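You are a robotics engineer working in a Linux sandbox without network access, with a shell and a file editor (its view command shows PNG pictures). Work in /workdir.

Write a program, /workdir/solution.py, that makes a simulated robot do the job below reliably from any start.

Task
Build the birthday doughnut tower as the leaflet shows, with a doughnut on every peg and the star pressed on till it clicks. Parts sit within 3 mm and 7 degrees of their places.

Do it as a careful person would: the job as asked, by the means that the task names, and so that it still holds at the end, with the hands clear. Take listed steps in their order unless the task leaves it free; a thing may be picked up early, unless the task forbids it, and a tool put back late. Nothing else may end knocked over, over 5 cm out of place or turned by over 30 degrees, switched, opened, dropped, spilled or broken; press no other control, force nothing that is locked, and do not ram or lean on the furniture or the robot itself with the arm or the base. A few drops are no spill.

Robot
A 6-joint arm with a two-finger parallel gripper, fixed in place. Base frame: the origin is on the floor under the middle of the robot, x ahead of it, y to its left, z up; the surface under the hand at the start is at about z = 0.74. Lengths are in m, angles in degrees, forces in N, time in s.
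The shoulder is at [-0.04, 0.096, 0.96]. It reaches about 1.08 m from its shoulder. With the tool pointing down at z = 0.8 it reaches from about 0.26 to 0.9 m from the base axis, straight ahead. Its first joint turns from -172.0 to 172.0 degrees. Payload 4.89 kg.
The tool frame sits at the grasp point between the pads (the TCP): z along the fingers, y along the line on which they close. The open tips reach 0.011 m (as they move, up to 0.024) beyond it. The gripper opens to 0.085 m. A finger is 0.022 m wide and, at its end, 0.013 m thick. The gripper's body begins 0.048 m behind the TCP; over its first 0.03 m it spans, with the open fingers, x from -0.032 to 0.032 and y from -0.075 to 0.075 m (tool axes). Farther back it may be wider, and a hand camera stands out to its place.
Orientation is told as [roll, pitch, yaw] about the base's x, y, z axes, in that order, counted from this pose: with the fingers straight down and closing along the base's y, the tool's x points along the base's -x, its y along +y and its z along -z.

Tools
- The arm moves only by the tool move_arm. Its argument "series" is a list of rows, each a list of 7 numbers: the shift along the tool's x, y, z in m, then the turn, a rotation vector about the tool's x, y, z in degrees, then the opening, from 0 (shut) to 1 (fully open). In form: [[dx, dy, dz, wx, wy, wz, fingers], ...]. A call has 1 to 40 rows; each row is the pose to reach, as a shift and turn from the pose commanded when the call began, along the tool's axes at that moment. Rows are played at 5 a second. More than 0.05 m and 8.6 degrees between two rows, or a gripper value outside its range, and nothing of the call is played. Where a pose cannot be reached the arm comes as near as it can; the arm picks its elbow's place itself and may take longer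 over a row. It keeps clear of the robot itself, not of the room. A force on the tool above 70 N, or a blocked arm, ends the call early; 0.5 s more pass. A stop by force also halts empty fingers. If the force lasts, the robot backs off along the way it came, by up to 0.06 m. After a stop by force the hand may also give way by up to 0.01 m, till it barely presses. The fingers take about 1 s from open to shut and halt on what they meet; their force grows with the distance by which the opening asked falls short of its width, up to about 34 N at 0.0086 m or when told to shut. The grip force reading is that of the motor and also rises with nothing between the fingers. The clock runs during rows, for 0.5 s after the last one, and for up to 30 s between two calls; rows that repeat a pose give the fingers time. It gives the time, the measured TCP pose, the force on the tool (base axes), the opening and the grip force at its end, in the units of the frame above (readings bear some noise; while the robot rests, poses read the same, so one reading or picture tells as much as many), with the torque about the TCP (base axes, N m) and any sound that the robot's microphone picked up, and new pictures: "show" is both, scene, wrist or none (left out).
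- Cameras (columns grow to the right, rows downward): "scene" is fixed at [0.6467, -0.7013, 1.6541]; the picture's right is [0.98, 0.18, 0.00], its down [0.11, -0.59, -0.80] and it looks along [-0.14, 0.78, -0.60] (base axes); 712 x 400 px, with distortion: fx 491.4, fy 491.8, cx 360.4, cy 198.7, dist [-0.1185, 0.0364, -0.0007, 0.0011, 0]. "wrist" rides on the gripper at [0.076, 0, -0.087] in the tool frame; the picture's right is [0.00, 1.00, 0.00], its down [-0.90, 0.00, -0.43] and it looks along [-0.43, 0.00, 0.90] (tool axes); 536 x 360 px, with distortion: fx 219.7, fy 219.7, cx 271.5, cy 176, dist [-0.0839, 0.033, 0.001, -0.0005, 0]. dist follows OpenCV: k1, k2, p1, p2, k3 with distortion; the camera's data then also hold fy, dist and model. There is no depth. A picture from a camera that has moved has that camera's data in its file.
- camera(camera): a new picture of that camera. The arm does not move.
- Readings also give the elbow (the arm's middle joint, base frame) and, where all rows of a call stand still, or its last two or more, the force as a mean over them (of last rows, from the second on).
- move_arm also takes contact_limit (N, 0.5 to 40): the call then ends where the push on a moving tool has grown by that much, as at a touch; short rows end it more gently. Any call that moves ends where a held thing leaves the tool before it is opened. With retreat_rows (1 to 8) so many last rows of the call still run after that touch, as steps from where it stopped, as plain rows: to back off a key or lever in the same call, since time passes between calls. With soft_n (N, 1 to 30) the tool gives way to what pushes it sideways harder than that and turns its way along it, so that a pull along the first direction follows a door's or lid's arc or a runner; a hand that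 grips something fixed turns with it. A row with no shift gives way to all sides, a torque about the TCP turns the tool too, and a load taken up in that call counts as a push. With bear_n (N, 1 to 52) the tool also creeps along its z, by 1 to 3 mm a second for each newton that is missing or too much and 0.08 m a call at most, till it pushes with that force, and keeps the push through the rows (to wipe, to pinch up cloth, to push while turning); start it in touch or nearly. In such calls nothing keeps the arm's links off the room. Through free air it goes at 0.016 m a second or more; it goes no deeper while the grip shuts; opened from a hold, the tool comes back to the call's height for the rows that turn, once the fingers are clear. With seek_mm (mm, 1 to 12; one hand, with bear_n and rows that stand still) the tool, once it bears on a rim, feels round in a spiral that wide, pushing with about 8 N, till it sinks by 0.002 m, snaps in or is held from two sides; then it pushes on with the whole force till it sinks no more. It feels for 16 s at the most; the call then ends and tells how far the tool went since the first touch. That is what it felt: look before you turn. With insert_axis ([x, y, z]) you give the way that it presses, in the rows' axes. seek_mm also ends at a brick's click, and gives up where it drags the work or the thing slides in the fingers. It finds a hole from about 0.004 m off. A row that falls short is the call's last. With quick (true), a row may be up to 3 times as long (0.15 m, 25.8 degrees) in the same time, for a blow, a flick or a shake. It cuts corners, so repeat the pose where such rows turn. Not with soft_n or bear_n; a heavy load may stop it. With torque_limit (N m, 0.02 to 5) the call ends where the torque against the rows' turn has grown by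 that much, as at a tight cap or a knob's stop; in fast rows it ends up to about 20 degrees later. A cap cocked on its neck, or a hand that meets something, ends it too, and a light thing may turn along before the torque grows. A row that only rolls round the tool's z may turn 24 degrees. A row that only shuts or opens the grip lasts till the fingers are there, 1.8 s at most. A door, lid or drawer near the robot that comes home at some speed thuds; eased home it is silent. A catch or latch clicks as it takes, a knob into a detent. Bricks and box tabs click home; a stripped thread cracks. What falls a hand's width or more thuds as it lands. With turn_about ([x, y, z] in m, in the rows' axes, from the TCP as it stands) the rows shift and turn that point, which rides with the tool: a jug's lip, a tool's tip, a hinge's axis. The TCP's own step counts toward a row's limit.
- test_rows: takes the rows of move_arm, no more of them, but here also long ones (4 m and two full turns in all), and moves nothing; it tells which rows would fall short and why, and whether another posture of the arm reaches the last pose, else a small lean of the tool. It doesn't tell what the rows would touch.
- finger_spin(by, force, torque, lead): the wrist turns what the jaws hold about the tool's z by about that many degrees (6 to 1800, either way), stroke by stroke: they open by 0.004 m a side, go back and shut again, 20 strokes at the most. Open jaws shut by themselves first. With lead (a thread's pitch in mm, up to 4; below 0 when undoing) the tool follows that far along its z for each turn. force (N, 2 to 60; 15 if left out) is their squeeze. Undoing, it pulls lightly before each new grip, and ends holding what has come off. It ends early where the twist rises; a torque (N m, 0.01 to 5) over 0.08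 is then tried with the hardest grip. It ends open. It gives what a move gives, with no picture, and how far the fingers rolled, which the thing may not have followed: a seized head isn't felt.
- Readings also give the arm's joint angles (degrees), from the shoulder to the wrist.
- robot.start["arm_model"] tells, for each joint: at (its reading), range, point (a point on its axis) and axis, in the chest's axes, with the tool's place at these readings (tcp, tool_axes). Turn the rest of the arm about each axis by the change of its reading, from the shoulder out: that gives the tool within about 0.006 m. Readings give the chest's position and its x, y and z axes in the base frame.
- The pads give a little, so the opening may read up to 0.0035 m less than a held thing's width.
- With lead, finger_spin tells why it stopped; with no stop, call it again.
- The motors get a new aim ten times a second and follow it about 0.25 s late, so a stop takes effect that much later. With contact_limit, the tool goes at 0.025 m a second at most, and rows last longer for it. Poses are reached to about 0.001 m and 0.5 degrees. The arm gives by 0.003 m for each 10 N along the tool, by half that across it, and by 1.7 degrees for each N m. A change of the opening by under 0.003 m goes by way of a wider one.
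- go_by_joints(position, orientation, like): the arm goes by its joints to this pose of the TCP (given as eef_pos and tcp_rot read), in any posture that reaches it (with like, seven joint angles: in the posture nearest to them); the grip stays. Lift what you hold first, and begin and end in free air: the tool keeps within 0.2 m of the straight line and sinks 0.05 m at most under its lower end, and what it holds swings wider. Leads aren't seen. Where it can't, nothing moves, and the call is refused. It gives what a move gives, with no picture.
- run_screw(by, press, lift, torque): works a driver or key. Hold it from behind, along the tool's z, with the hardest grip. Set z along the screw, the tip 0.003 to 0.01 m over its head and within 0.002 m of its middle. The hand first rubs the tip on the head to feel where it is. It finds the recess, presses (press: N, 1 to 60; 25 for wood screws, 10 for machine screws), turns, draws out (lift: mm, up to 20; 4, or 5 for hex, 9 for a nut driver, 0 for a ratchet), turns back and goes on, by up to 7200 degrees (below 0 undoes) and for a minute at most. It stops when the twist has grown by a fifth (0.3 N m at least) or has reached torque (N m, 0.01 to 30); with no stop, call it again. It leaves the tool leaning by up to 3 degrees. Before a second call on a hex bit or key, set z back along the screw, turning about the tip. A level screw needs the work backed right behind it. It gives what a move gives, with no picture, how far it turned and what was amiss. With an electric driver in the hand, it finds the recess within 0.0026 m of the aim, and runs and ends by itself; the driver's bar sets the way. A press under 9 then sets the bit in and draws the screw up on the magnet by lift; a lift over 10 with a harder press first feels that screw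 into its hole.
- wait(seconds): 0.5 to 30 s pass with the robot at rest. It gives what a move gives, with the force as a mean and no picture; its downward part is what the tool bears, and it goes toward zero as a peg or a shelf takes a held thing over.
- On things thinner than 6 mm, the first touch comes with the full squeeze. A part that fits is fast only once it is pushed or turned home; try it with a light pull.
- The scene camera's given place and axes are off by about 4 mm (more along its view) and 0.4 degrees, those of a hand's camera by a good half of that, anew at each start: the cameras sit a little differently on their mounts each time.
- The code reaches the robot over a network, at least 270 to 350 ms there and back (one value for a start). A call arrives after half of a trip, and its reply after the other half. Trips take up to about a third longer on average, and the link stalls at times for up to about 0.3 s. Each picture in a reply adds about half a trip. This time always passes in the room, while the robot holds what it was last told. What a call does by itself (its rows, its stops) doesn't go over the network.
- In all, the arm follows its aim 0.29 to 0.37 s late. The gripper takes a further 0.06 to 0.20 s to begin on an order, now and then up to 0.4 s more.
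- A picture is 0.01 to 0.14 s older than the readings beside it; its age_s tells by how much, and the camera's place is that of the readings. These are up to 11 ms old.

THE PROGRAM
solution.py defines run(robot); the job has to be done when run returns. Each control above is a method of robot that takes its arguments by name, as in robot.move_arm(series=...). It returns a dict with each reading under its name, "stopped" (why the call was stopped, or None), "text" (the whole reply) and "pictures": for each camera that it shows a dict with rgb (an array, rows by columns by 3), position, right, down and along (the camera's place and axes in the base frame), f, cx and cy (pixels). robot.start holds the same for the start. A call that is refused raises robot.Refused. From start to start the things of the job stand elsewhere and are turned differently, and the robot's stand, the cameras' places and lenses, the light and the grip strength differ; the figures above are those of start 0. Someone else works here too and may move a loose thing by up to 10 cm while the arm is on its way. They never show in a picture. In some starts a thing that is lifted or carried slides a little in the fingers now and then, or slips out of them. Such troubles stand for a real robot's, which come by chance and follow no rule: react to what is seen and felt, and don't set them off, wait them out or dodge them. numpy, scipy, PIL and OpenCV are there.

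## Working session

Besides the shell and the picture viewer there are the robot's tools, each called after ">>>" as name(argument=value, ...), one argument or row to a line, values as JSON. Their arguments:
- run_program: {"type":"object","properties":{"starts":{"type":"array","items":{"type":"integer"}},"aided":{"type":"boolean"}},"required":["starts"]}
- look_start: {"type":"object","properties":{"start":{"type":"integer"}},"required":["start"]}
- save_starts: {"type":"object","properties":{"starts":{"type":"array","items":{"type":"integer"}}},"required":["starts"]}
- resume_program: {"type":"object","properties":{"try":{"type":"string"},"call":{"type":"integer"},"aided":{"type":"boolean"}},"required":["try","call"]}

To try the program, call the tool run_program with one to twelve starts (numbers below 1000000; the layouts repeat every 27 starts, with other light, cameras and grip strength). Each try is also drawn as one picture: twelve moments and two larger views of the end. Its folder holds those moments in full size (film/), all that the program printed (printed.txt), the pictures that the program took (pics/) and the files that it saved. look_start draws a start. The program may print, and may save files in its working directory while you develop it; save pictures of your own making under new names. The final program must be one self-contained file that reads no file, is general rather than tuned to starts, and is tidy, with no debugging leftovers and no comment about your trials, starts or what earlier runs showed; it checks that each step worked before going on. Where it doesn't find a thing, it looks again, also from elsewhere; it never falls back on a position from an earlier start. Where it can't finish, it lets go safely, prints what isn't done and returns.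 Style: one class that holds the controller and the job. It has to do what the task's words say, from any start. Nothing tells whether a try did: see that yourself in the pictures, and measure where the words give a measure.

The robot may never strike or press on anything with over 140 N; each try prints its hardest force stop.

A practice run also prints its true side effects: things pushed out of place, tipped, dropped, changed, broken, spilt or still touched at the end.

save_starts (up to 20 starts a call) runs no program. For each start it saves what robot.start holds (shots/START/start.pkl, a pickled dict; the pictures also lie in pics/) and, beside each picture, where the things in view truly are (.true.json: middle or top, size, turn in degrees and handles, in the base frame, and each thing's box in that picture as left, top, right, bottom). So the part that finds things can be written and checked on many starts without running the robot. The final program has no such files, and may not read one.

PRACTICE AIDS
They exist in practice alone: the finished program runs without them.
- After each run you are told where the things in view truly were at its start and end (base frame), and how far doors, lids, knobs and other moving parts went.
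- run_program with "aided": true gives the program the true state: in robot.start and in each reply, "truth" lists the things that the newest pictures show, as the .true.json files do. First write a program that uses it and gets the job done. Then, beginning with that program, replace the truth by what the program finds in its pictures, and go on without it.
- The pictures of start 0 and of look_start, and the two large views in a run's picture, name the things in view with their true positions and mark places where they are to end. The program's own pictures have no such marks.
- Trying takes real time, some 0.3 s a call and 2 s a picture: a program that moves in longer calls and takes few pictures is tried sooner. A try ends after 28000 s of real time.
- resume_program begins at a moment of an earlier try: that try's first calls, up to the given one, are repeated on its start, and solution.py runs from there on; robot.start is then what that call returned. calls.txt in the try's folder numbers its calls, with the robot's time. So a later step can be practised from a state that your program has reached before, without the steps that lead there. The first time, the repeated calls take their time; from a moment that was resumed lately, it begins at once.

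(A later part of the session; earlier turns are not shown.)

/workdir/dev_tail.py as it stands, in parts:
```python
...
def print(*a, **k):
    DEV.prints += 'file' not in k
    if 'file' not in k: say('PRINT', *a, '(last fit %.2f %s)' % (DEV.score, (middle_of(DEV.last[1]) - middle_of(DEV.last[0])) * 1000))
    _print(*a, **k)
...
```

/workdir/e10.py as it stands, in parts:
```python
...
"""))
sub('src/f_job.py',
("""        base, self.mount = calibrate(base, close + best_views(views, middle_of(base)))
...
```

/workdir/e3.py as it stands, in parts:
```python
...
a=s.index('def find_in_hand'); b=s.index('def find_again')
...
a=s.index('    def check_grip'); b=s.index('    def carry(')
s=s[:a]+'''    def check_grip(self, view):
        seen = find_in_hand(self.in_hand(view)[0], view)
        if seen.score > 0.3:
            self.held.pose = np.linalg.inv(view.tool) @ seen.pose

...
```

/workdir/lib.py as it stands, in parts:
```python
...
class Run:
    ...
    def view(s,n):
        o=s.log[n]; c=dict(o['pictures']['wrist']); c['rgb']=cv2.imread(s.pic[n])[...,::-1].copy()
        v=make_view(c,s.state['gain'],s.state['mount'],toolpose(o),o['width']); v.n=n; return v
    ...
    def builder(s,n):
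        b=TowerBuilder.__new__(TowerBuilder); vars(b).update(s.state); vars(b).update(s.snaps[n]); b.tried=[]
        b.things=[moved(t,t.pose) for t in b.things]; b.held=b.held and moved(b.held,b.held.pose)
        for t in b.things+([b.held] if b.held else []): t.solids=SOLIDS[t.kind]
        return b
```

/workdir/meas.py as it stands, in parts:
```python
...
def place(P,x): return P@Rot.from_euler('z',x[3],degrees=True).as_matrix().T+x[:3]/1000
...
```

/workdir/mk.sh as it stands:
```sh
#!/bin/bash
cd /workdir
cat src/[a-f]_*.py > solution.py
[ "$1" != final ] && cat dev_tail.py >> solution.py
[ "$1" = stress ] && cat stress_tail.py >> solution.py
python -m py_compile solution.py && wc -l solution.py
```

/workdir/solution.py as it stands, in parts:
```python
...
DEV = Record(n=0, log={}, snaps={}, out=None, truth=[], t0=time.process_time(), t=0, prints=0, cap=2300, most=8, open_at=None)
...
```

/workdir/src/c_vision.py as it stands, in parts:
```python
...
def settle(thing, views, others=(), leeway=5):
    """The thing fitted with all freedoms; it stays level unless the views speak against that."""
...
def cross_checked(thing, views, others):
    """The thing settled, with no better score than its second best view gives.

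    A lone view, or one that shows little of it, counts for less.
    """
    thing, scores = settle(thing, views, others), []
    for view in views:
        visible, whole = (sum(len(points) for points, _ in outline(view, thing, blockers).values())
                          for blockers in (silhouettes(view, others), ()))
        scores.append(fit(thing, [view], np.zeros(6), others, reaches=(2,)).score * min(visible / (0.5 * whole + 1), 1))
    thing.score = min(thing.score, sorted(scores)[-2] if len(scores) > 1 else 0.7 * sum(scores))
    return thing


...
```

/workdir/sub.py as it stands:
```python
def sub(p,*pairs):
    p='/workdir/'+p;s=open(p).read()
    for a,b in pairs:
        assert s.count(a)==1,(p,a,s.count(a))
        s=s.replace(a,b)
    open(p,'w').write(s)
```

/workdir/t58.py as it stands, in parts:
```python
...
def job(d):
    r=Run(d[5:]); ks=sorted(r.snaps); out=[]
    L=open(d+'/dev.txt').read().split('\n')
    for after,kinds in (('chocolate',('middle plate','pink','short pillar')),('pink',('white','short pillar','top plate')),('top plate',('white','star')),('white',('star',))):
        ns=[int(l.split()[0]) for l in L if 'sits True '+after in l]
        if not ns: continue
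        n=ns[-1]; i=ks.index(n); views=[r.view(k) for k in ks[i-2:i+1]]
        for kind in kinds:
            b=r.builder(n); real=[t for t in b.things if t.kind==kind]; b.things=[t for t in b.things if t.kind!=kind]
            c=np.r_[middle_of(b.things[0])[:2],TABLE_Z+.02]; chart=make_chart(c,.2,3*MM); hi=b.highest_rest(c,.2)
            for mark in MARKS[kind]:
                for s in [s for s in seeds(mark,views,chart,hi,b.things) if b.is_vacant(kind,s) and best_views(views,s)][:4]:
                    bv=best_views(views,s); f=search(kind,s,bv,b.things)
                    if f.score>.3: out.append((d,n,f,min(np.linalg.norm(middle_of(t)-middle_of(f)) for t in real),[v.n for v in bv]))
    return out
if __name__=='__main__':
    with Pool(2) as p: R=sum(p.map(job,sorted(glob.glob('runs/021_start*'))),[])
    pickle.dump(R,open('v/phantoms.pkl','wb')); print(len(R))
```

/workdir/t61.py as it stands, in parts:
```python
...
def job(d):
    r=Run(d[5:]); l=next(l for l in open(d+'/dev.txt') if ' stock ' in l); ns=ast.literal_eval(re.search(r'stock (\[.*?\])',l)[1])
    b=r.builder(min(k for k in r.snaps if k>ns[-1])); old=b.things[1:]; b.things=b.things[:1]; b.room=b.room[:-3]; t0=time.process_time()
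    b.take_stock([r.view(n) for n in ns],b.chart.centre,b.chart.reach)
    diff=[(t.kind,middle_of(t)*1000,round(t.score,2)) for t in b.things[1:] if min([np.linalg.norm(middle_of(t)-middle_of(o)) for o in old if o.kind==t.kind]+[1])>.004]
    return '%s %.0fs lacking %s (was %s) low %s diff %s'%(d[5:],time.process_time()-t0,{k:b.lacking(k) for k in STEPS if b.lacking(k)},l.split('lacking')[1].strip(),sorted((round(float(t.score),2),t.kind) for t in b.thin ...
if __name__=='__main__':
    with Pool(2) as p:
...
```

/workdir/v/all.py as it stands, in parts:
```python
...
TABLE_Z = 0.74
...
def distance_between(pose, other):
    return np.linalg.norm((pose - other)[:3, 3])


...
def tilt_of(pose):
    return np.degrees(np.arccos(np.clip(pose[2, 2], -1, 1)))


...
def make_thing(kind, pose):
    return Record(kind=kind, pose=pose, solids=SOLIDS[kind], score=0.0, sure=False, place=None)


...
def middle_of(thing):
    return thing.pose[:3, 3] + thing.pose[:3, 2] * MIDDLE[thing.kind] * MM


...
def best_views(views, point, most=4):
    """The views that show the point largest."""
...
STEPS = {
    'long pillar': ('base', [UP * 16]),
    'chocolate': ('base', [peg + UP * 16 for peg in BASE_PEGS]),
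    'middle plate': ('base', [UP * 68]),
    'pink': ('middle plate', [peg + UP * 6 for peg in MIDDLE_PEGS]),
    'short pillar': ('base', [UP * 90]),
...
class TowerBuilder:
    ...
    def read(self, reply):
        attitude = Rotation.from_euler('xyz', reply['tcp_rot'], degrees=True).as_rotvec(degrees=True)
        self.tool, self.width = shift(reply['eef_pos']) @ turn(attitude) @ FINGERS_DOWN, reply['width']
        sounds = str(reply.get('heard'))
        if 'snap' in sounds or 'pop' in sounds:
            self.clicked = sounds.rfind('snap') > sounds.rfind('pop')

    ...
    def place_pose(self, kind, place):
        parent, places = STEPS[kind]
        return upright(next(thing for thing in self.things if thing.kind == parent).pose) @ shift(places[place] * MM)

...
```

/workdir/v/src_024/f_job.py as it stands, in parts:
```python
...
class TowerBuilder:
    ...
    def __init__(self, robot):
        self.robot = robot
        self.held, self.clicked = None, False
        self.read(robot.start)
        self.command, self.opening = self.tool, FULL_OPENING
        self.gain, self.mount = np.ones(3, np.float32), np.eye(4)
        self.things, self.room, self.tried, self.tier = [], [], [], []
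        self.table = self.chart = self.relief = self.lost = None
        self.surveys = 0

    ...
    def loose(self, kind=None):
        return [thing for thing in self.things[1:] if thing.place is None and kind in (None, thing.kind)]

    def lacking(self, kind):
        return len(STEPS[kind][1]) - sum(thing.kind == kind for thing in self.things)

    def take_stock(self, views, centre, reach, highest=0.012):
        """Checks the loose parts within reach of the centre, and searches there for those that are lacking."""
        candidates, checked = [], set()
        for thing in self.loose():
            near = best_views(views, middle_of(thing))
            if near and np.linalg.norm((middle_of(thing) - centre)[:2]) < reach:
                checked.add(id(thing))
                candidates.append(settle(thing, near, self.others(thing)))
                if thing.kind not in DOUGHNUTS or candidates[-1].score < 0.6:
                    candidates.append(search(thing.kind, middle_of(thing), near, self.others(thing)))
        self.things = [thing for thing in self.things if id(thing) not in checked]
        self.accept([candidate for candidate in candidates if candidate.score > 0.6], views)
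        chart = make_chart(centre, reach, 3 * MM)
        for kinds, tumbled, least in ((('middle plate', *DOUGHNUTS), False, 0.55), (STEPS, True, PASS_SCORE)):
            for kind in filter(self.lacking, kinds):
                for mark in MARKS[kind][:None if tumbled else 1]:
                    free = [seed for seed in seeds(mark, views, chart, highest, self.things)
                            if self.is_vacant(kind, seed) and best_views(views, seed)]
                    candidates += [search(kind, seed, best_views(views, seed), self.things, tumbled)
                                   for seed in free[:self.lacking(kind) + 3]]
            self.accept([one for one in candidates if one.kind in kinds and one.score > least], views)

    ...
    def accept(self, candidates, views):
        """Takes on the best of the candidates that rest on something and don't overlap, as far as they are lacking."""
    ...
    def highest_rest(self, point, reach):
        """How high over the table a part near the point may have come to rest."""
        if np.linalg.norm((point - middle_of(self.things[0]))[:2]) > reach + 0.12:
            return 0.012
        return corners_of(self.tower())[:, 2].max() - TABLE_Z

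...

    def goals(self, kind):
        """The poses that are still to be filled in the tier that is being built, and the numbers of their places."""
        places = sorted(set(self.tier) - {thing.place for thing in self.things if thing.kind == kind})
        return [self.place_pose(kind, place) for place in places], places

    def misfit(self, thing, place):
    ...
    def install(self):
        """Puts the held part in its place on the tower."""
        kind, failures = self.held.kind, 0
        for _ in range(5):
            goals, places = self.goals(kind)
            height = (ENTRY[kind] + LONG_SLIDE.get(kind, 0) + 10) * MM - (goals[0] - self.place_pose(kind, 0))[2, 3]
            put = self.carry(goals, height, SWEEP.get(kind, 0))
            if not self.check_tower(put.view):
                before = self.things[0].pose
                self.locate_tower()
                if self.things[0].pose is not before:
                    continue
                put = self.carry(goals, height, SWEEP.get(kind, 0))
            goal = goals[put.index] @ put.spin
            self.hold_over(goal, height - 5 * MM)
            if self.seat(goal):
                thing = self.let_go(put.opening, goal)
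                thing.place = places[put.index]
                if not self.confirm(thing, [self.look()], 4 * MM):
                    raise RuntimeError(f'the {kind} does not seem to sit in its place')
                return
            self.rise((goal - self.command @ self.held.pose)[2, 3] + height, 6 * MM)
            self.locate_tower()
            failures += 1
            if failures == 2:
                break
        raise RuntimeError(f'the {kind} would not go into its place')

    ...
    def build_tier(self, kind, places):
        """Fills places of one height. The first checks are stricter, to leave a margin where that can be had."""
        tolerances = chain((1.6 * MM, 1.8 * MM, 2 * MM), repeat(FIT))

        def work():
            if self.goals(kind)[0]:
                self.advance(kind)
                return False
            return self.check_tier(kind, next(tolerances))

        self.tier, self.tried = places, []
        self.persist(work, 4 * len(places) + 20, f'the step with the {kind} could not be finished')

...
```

```bash
cd /workdir && sed -i 's/min(visible \/ (0.5 \* whole + 1), 1)/min(visible \/ (0.6 * whole + 1), 1)/' src/c_vision.py && cat > t67.py <<'E'
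# scores of a part assumed in its place: empty places (from the views of the tier before) and filled ones
from lib import *
from multiprocessing import Pool
order=list(STEPS)
def job(d):
    r=Run(d[5:]); ks=sorted(r.snaps); out=[]; L=open(d+'/dev.txt').read().split('\n')
    for i,kind in enumerate(order):
        for filled,after in ((1,kind),(0,order[i-1])):
            ns=[int(l.split()[0]) for l in L if 'sits True '+after in l]
            if not ns or (i==0 and not filled) or ns[-1] not in ks: continue
            n=ns[-1]; j=ks.index(n); views=[r.view(k) for k in ks[j-2:j+1]]; b=r.builder(n)
            places=range(len(STEPS[kind][1])) if kind!='white' else ([1] if filled else [0])
            for p in list(places)[::3]:
                others=[t for t in b.things if not(t.kind==kind and t.place==p)]
                th=make_thing(kind,b.place_pose(kind,p)); bv=best_views(views,middle_of(th))
                if bv:
                    f=cross_checked(th,bv,others); out.append((kind,filled,f.score,distance_between(f.pose,th.pose)*1e3))
    return out
if __name__=='__main__':
    with Pool(2) as p: R=sum(p.map(job,sorted(glob.glob('runs/021_start*'))),[])
    for kind in order:
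        for f in (0,1):
            s=sorted(x[2] for x in R if x[0]==kind and x[1]==f); print(kind,f,len(s),np.round(s[:6] if f else s[-6:],2))
E
time python t67.py; cat > t68.py <<'E'
from lib import *
r=Run('024_start3501')
for ns in ([508,510,512],[514,516,518,520],[541,543,545],[553,555,557],[559,561,563,565]):
    b=r.builder(ns[-1]); views=[r.view(n) for n in ns]; b.things=[t for t in b.things if t.kind!='white']
    th=make_thing('white',b.place_pose('white',0)); bv=best_views(views,middle_of(th)); f=cross_checked(th,bv,b.things)
    print(len(bv),f.score,settle(th,bv,b.things).score,(f.pose-th.pose)[:3,3]*1e3,tilt_of(f.pose))
E
python t68.py
```

```text
long pillar 0 0 []
long pillar 1 12 [0.7  0.73 0.73 0.74 0.74 0.74]
chocolate 0 36 [0. 0. 0. 0. 0. 0.]
chocolate 1 36 [0.62 0.64 0.69 0.71 0.71 0.71]
middle plate 0 12 [0.12 0.12 0.13 0.14 0.16 0.22]
middle plate 1 12 [0.88 0.88 0.88 0.9  0.9  0.93]
pink 0 24 [0. 0. 0. 0. 0. 0.]
pink 1 24 [0.87 0.87 0.87 0.88 0.88 0.88]
short pillar 0 12 [0.07 0.07 0.08 0.08 0.09 0.09]
short pillar 1 12 [0.5  0.54 0.57 0.63 0.64 0.64]
top plate 0 12 [0.08 0.08 0.08 0.08 0.1  0.16]
top plate 1 12 [0.5  0.56 0.57 0.58 0.58 0.59]
white 0 12 [0.19 0.2  0.2  0.21 0.21 0.21]
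white 1 12 [0.65 0.65 0.65 0.66 0.67 0.67]
star 0 12 [0.08 0.09 0.09 0.1  0.1  0.11]
star 1 12 [0.59 0.59 0.62 0.62 0.63 0.64]
3 0.8846356064790248 0.8896254178395849 [-0.95  2.64  0.83] 1.4787793334710982e-06
4 0.7679554232376443 0.7679554232376443 [-0.96  2.49  0.85] 8.537736462515939e-07
3 0.8171850548626115 0.8171850548626115 [-0.71  2.44  1.77] 0.0
3 0.8674612176381311 0.8913901490843795 [-0.36  2.02  1.03] 1.7075472925031877e-06
4 0.8272075571523911 0.8272075571523911 [-0.4   2.03  0.9 ] 1.9090959104164224e-06
real	0m40.793s
user	1m17.095s
sys	0m0.686s
```

```bash
cd /workdir && cat > e31.py <<'E'
from sub import sub
sub('src/f_job.py',
("        self.table = self.chart = self.relief = self.lost = None\n","        self.table = self.chart = self.relief = self.lost = self.step = None\n"),
('''        self.accept([candidate for candidate in candidates if candidate.score > 0.6], views)
''','''        self.accept([candidate for candidate in candidates if candidate.score > 0.6], views)
        # A part that slipped over its peg may have dropped into its place.
        for thing in (make_thing(self.step, goal) for goal in self.goals()[0]):
            if self.lacking(thing.kind) and best_views(views, middle_of(thing)):
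                candidates.append(cross_checked(thing, best_views(views, middle_of(thing)), self.things))
'''),
('''    def goals(self, kind):
        """The poses that are still to be filled in the tier that is being built, and the numbers of their places."""
        places = sorted(set(self.tier) - {thing.place for thing in self.things if thing.kind == kind})
        return [self.place_pose(kind, place) for place in places], places
''','''    def goals(self):
        """The poses that are still to be filled in the tier that is being built, and the numbers of their places."""
        places = sorted(set(self.tier) - {thing.place for thing in self.things if thing.kind == self.step})
        return [self.place_pose(self.step, place) for place in places], places
'''),
("            goals, places = self.goals(kind)\n            height","            goals, places = self.goals()\n            height"),
("        goals, places = self.goals(kind)\n        room_needed","        goals, places = self.goals()\n        room_needed"),
("            if self.goals(kind)[0]:\n","            if self.goals()[0]:\n"),
("        self.tier, self.tried = places, []\n","        self.step, self.tier, self.tried = kind, places, []\n"))
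E
python e31.py && grep -n "goals(" src/*.py dev_tail.py stress_tail.py && sed -i 's/b.tried=\[\]$/b.tried=[]; b.step,b.tier=None,[]/' lib.py && cat > t68.py <<'E'
from lib import *
r=Run('024_start3501')
for ns in ([508,510,512],[553,555,557]):
    b=r.builder(ns[-1]); views=[r.view(n) for n in ns]; b.step,b.tier='white',[0]
    c=np.r_[middle_of(b.things[0])[:2],TABLE_Z+.02]
    b.take_stock(views,c,.22,b.highest_rest(c,.22)); print([(t.kind,middle_of(t)*1000,round(t.score,2),round(tilt_of(t.pose)),t.sure) for t in b.loose('white')])
E
python t68.py; cat t61.py
```

```text
src/f_job.py:221:        for thing in (make_thing(self.step, goal) for goal in self.goals()[0]):
src/f_job.py:313:    def goals(self):
src/f_job.py:548:            goals, places = self.goals()
src/f_job.py:605:        goals, places = self.goals()
src/f_job.py:669:            if self.goals()[0]:
[('white', array([261.05, 968.85, 754.88]), np.float64(0.79), 0, np.False_), ('white', array([361.26, 448.43, 890.16]), np.float64(0.88), 0, True)]
[('white', array([261.32, 971.52, 753.32]), np.float64(0.86), 0, np.False_), ('white', array([361.85, 447.81, 890.35]), np.float64(0.87), 0, True)]
# regression: first stock-taking of logged runs with the present source
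from lib import *
import re,ast
from multiprocessing import Pool
def job(d):
    r=Run(d[5:]); l=next(l for l in open(d+'/dev.txt') if ' stock ' in l); ns=ast.literal_eval(re.search(r'stock (\[.*?\])',l)[1])
    b=r.builder(min(k for k in r.snaps if k>ns[-1])); old=b.things[1:]; b.things=b.things[:1]; b.room=b.room[:-3]; t0=time.process_time()
    b.take_stock([r.view(n) for n in ns],b.chart.centre,b.chart.reach)
    diff=[(t.kind,middle_of(t)*1000,round(t.score,2)) for t in b.things[1:] if min([np.linalg.norm(middle_of(t)-middle_of(o)) for o in old if o.kind==t.kind]+[1])>.004]
    return '%s %.0fs lacking %s (was %s) low %s diff %s'%(d[5:],time.process_time()-t0,{k:b.lacking(k) for k in STEPS if b.lacking(k)},l.split('lacking')[1].strip(),sorted((round(float(t.score),2),t.kind) for t in b.things[1:])[:2],diff)
if __name__=='__main__':
    with Pool(2) as p:
        for x in p.imap(job,sorted(sum([glob.glob('runs/%s_start*'%a) for a in sys.argv[1:]],[]))): print(x,flush=True)
```

```bash
cd /workdir && timeout 570 python t61.py 024 2>&1 | cut -c1-260
```

```text
024_start3501 45s lacking {} (was {}) low [(0.57, 'chocolate'), (0.71, 'star')] diff []
024_start3502 49s lacking {} (was {}) low [(0.7, 'long pillar'), (0.72, 'star')] diff []
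024_start3503 48s lacking {'long pillar': 1} (was {'long pillar': 1}) low [(0.59, 'short pillar'), (0.75, 'middle plate')] diff []
024_start3506 50s lacking {} (was {}) low [(0.72, 'long pillar'), (0.78, 'chocolate')] diff []
024_start3507 51s lacking {} (was {}) low [(0.76, 'short pillar'), (0.77, 'chocolate')] diff []
024_start3510 57s lacking {} (was {}) low [(0.58, 'white'), (0.7, 'star')] diff []
024_start3511 49s lacking {} (was {}) low [(0.73, 'short pillar'), (0.77, 'chocolate')] diff []
024_start3515 44s lacking {} (was {'short pillar': 1}) low [(0.43, 'short pillar'), (0.59, 'long pillar')] diff [('short pillar', array([714.7 ,  66.08, 757.84]), np.float64(0.43))]
024_start3517 36s lacking {} (was {}) low [(0.65, 'star'), (0.66, 'short pillar')] diff []
024_start3519 38s lacking {} (was {}) low [(0.7, 'short pillar'), (0.72, 'chocolate')] diff []
024_start3520 45s lacking {} (was {}) low [(0.57, 'star'), (0.59, 'short pillar')] diff []
024_start3522 42s lacking {'star': 1} (was {'star': 1}) low [(0.56, 'short pillar'), (0.69, 'chocolate')] diff []
```

```bash
cd /workdir && ./mk.sh final && awk 'length>120' solution.py | wc -l && (python -m pyflakes solution.py || true) && python - <<'E'
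import ast,re,collections
s=open('/workdir/solution.py').read(); t=ast.parse(s)
names=[n.name for n in ast.walk(t) if isinstance(n,(ast.FunctionDef,ast.ClassDef))]
for n in t.body:
    if isinstance(n,ast.Assign): names+=[x.id for tg in n.targets for x in ast.walk(tg) if isinstance(x,ast.Name)]
    if isinstance(n,(ast.Import,ast.ImportFrom)): names+=[a.asname or a.name for a in n.names]
print([n for n in names if len(re.findall(r'\b'+n+r'\b',s))<2]); print([n.name for n in ast.walk(t) if isinstance(n,ast.ClassDef)])
print(re.findall(r'.*(?:open\(|DEV|pickle|truth|start \d).*',s))
E
cat src/a_geometry.py; cat chk.py t43.py
```

```text
1737 solution.py
0
['__init__']
['TowerBuilder']
[]
"""Builds the birthday doughnut tower with one arm and the camera on its wrist.

Things are unions of convex solids. Their poses come from fitting the solids' outlines to the
pictures, and the same solids serve to plan grasps and paths. Poses are 4 x 4 matrices in the
base frame; a part's own frame has its origin under its foot and its z up along its axis.
"""
from contextlib import suppress
from functools import lru_cache
from itertools import chain, combinations, groupby, product, repeat
from types import SimpleNamespace as Record

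import cv2
import numpy as np
from scipy import ndimage
from scipy.spatial import ConvexHull
from scipy.spatial.transform import Rotation

MM = 0.001
TABLE_Z = 0.74
FULL_OPENING = 0.085
UP = np.array([0.0, 0.0, 1.0])
FINGERS_DOWN = np.diag([-1.0, 1.0, -1.0, 1.0])


# ---------------------------------------------------------------- geometry

def wrap(angle, period=360.0):
    return (angle + period / 2) % period - period / 2


def shift(*offset):
    pose = np.eye(4)
    pose[:3, 3] = np.ravel(offset)
    return pose


def turn(*rotvec):
    """The pose of a rotation vector in degrees."""
    pose = np.eye(4)
    pose[:3, :3] = cv2.Rodrigues(np.radians(np.ravel(rotvec).astype(float)))[0]
    return pose


def rotvec_of(pose):
    return Rotation.from_matrix(pose[:3, :3]).as_rotvec(degrees=True)


def apply(pose, points):
    """Moves points (n, 3) by one pose, or by each of a stack of poses."""
    return points @ np.swapaxes(pose[..., :3, :3], -1, -2) + pose[..., None, :3, 3]


def distance_between(pose, other):
    return np.linalg.norm((pose - other)[:3, 3])


def heading(angle):
    return np.array([np.cos(np.radians(angle)), np.sin(np.radians(angle)), 0.0])


def swing_and_twist(pose):
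    """Splits a rotation into a turn about z (twist) and then a lean of z (swing, a rotation vector)."""
    axis = np.cross(UP, pose[:3, 2])
    swing = axis / max(np.linalg.norm(axis), 1e-12) * tilt_of(pose)
    flat = turn(-swing) @ pose
    return swing, np.degrees(np.arctan2(flat[1, 0], flat[0, 0]))


def tilt_of(pose):
    return np.degrees(np.arccos(np.clip(pose[2, 2], -1, 1)))


def yaw_of(pose):
    return swing_and_twist(pose)[1]


def upright(pose):
    return shift(pose[:3, 3]) @ turn(0, 0, yaw_of(pose))


def aim(yaw, tilt=0.0):
    """A tool that points down, its tips swung by tilt towards yaw; the camera rides behind."""
    return turn(0, 0, yaw) @ turn(0, -tilt, 0) @ FINGERS_DOWN


def ramp(value, low, high):
    return np.clip((value - low) / (high - low), 0, 1)


# ---------------------------------------------------------------- solids and parts

def posed(piece, pose):
    points, normals = apply(pose, piece.points), piece.planes[:, :3] @ pose[:3, :3].T
    return Record(points=points, paint=piece.paint, low=points.min(0), high=points.max(0),
                  planes=np.column_stack([normals, piece.planes[:, 3] - normals @ pose[:3, 3]]))


def solid(points, paint=None, hull=None):
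    """A convex solid: its corners for drawing, and the planes of a plain hull for distances."""
    points = np.asarray(points, float)
    planes = ConvexHull(points if hull is None else hull).equations
    return posed(Record(points=points, paint=paint, planes=np.unique(planes.round(6), axis=0)), np.eye(4))


def lathe(paint, sides, profile, at=(0, 0, 0)):
    """A round or square solid from (radius or half width, height) pairs in mm."""
    def rings(count, pairs):
        scale = 2 ** 0.5 if count == 4 else 1
        return np.array([heading(45 + 360 * k / count) * radius * scale + UP * z + at
                         for radius, z in pairs for k in range(count)]) * MM

    widest = max(radius for radius, _ in profile)
    hull = rings(min(sides, 24), [(widest, profile[0][1]), (widest, profile[-1][1])])
    return solid(rings(sides, profile), paint, hull)


def block(xs, ys, zs):
    return np.array(list(product(xs, ys, zs)), float)


def pillar(body, spigot):
    return [lathe('gold', 4, [(11.4, 0), (11.4, body)]),
            lathe('gold', 4, [(5.8, body), (5.8, spigot - 4), (3.4, spigot)])]


def pegs(places, deck):
    return [lathe('gold', 12, [(4, deck), (4, deck + 15.5), (2, deck + 20)], at) for at in places]


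def star_ray(angle):
    corners = [heading(90 + angle + side) * radius for side, radius in ((0, 25.5), (-36, 10.7), (36, 10.7), (0, 0))]
    return solid([[x * MM, y * MM, (46 + z) * MM] for x, z, _ in corners for y in (-2.8, 2.8)], 'red')


BASE_PEGS = [90 * heading(22.5 + 45 * k) for k in range(8)]
MIDDLE_PEGS = [53 * heading(45 + 90 * k) for k in range(4)]
DOUGHNUTS = ('chocolate', 'pink', 'white')
DOUGH = lathe('dough', 36, [(17.5, 0), (24.3, 2.5), (27.3, 7), (27.5, 12), (27.2, 15)])
SOLIDS = {
    'base': [lathe('plate', 96, [(123.2, 0), (123.2, 16)]), lathe('gold', 4, [(5.8, 16), (5.8, 26), (3.2, 30)]),
             *pegs(BASE_PEGS, 16)],
    'long pillar': pillar(52, 87),
    'middle plate': [lathe('plate', 64, [(82.6, 0), (82.6, 6)]), lathe('plate', 24, [(15, 6), (15, 22)]),
                     *pegs(MIDDLE_PEGS, 6)],
    'short pillar': pillar(30, 43),
    'top plate': [lathe('plate', 24, [(15, 0), (15, 14)]), lathe('plate', 48, [(33.7, 14), (33.7, 18)]),
                  lathe('gold', 16, [(5, 18), (5, 68)]), lathe('gold', 12, [(3, 68), (3, 77), (2.2, 79)])],
    'star': [lathe('red', 20, [(8.8, 0), (8.8, 18), (2.8, 23)]), lathe('red', 12, [(2.8, 23), (2.8, 40)]),
             *[star_ray(72 * k) for k in range(5)]],
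    **{kind: [DOUGH, lathe(kind, 36, [(27.2, 15), (26.9, 17), (25, 20), (18.8, 22.3)])] for kind in DOUGHNUTS},
}
# The height (mm) of each part's middle, as its colour shows it.
MIDDLE = {'base': 16, 'long pillar': 33, 'middle plate': 6, 'short pillar': 17, 'top plate': 44, 'star': 36,
          **dict.fromkeys(DOUGHNUTS, 11.5)}
# The turn about its axis (degrees) after which a part fits the same way again; round parts have small steps.
SYMMETRY = {'base': 90, 'long pillar': 90, 'middle plate': 90, 'short pillar': 90, 'top plate': 15, 'star': 180,
            **dict.fromkeys(DOUGHNUTS, 10)}


def make_thing(kind, pose):
    return Record(kind=kind, pose=pose, solids=SOLIDS[kind], score=0.0, sure=False, place=None)


def moved(thing, pose):
    return Record(**{**vars(thing), 'pose': pose})


def middle_of(thing):
    return thing.pose[:3, 3] + thing.pose[:3, 2] * MIDDLE[thing.kind] * MM


def corners_of(thing):
    return apply(thing.pose, np.vstack([piece.points for piece in thing.solids]))


def solids_of(things):
    return [posed(piece, thing.pose) for thing in things for piece in thing.solids]


def gaps(balls, solids, within=0.05):
    """The least gap between each set of balls (sets, n, 4) and each solid, as (sets, solids); at most within."""
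    least, flat = np.full((len(balls), len(solids) + 1), within), balls.reshape(-1, 4)
    low, high = (np.ascontiguousarray(flat[:, :3].T + side * (flat[:, 3] + within)) for side in (-1, 1))
    lowest, highest = low.min(1), high.max(1)
    for column, piece in enumerate(solids):
        if (lowest < piece.high).all() and (piece.low < highest).all():
            near = np.flatnonzero(low[2] < piece.high[2])
            for axis in range(3):
                near = near[(low[axis, near] < piece.high[axis]) & (piece.low[axis] < high[axis, near])]
            depth = (piece.planes[:, :3] @ flat[near, :3].T + piece.planes[:, 3:]).max(0)
            np.minimum.at(least[:, column], near // balls.shape[1], depth - flat[near, 3])
    return least


def gap_at(point, solids):
    return gaps(np.r_[point, 0][None, None], solids).min()
import sys,numpy as np
# line: start | base x y yaw | square parts x y yaw ... | choc xy ... | pink xy ... | white xy ...
for l in sys.stdin:
    if not l.strip(): continue
    s,b,sq,c,p,w=[np.array(x.split(),float) for x in l.split('|')]
    R=lambda r,a0,n:b[:2]+r*np.array([[np.cos(a),np.sin(a)] for a in np.radians(b[2]+a0+np.arange(n)*360/n)])
    def off(P,Q):
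        D=np.linalg.norm(P.reshape(-1,1,2)-Q,axis=2); assert len(set(D.argmin(1)))==len(D); return D.min(1).max()
    sq=sq.reshape(-1,3)
    print(int(s[0]),'stand %.1f mm %.0f deg'%(np.linalg.norm(sq[:,:2]-b[:2],axis=1).max(),abs((sq[:,2]-b[2]+45)%90-45).max()),'choc(%d) %.1f'%(len(c)/2,off(c,R(90,22.5,8))),'pink(%d) %.1f'%(len(p)/2,off(p,R(53,45,4))),'white %.1f'%np.linalg.norm(w-b[:2]) if len(w) else '')
import glob,sys,os,json,cv2,numpy as np
T=[]
for d in sorted(glob.glob('runs/%s_start*'%sys.argv[1])):
    P=sorted(glob.glob(d+'/pics/*_wrist.png'),key=lambda f:int(os.path.basename(f).split('_')[0]))[-3:]
    # the most oblique of the last three views
    def ob(f):
        j=json.load(open(f[:-4]+'.json')); return j['along'][2]
    f=max(P,key=ob); im=cv2.imread(f); h,w=im.shape[:2]
    im=cv2.resize(im[50:290,w//2-120:w//2+120],None,fx=1.35,fy=1.35,interpolation=cv2.INTER_CUBIC); cv2.putText(im,d.split('start')[1],(4,20),0,.7,(0,255,0),2); T.append(im)
T+=[T[0]*0]*(-len(T)%4)
cv2.imwrite('v/a.png',np.vstack([np.hstack(T[i:i+4]) for i in range(0,len(T),4)]))
python3.13: No module named pyflakes
```

```bash
cd /workdir && cp solution.py v/final_d.py
```

```text
(no output)
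```

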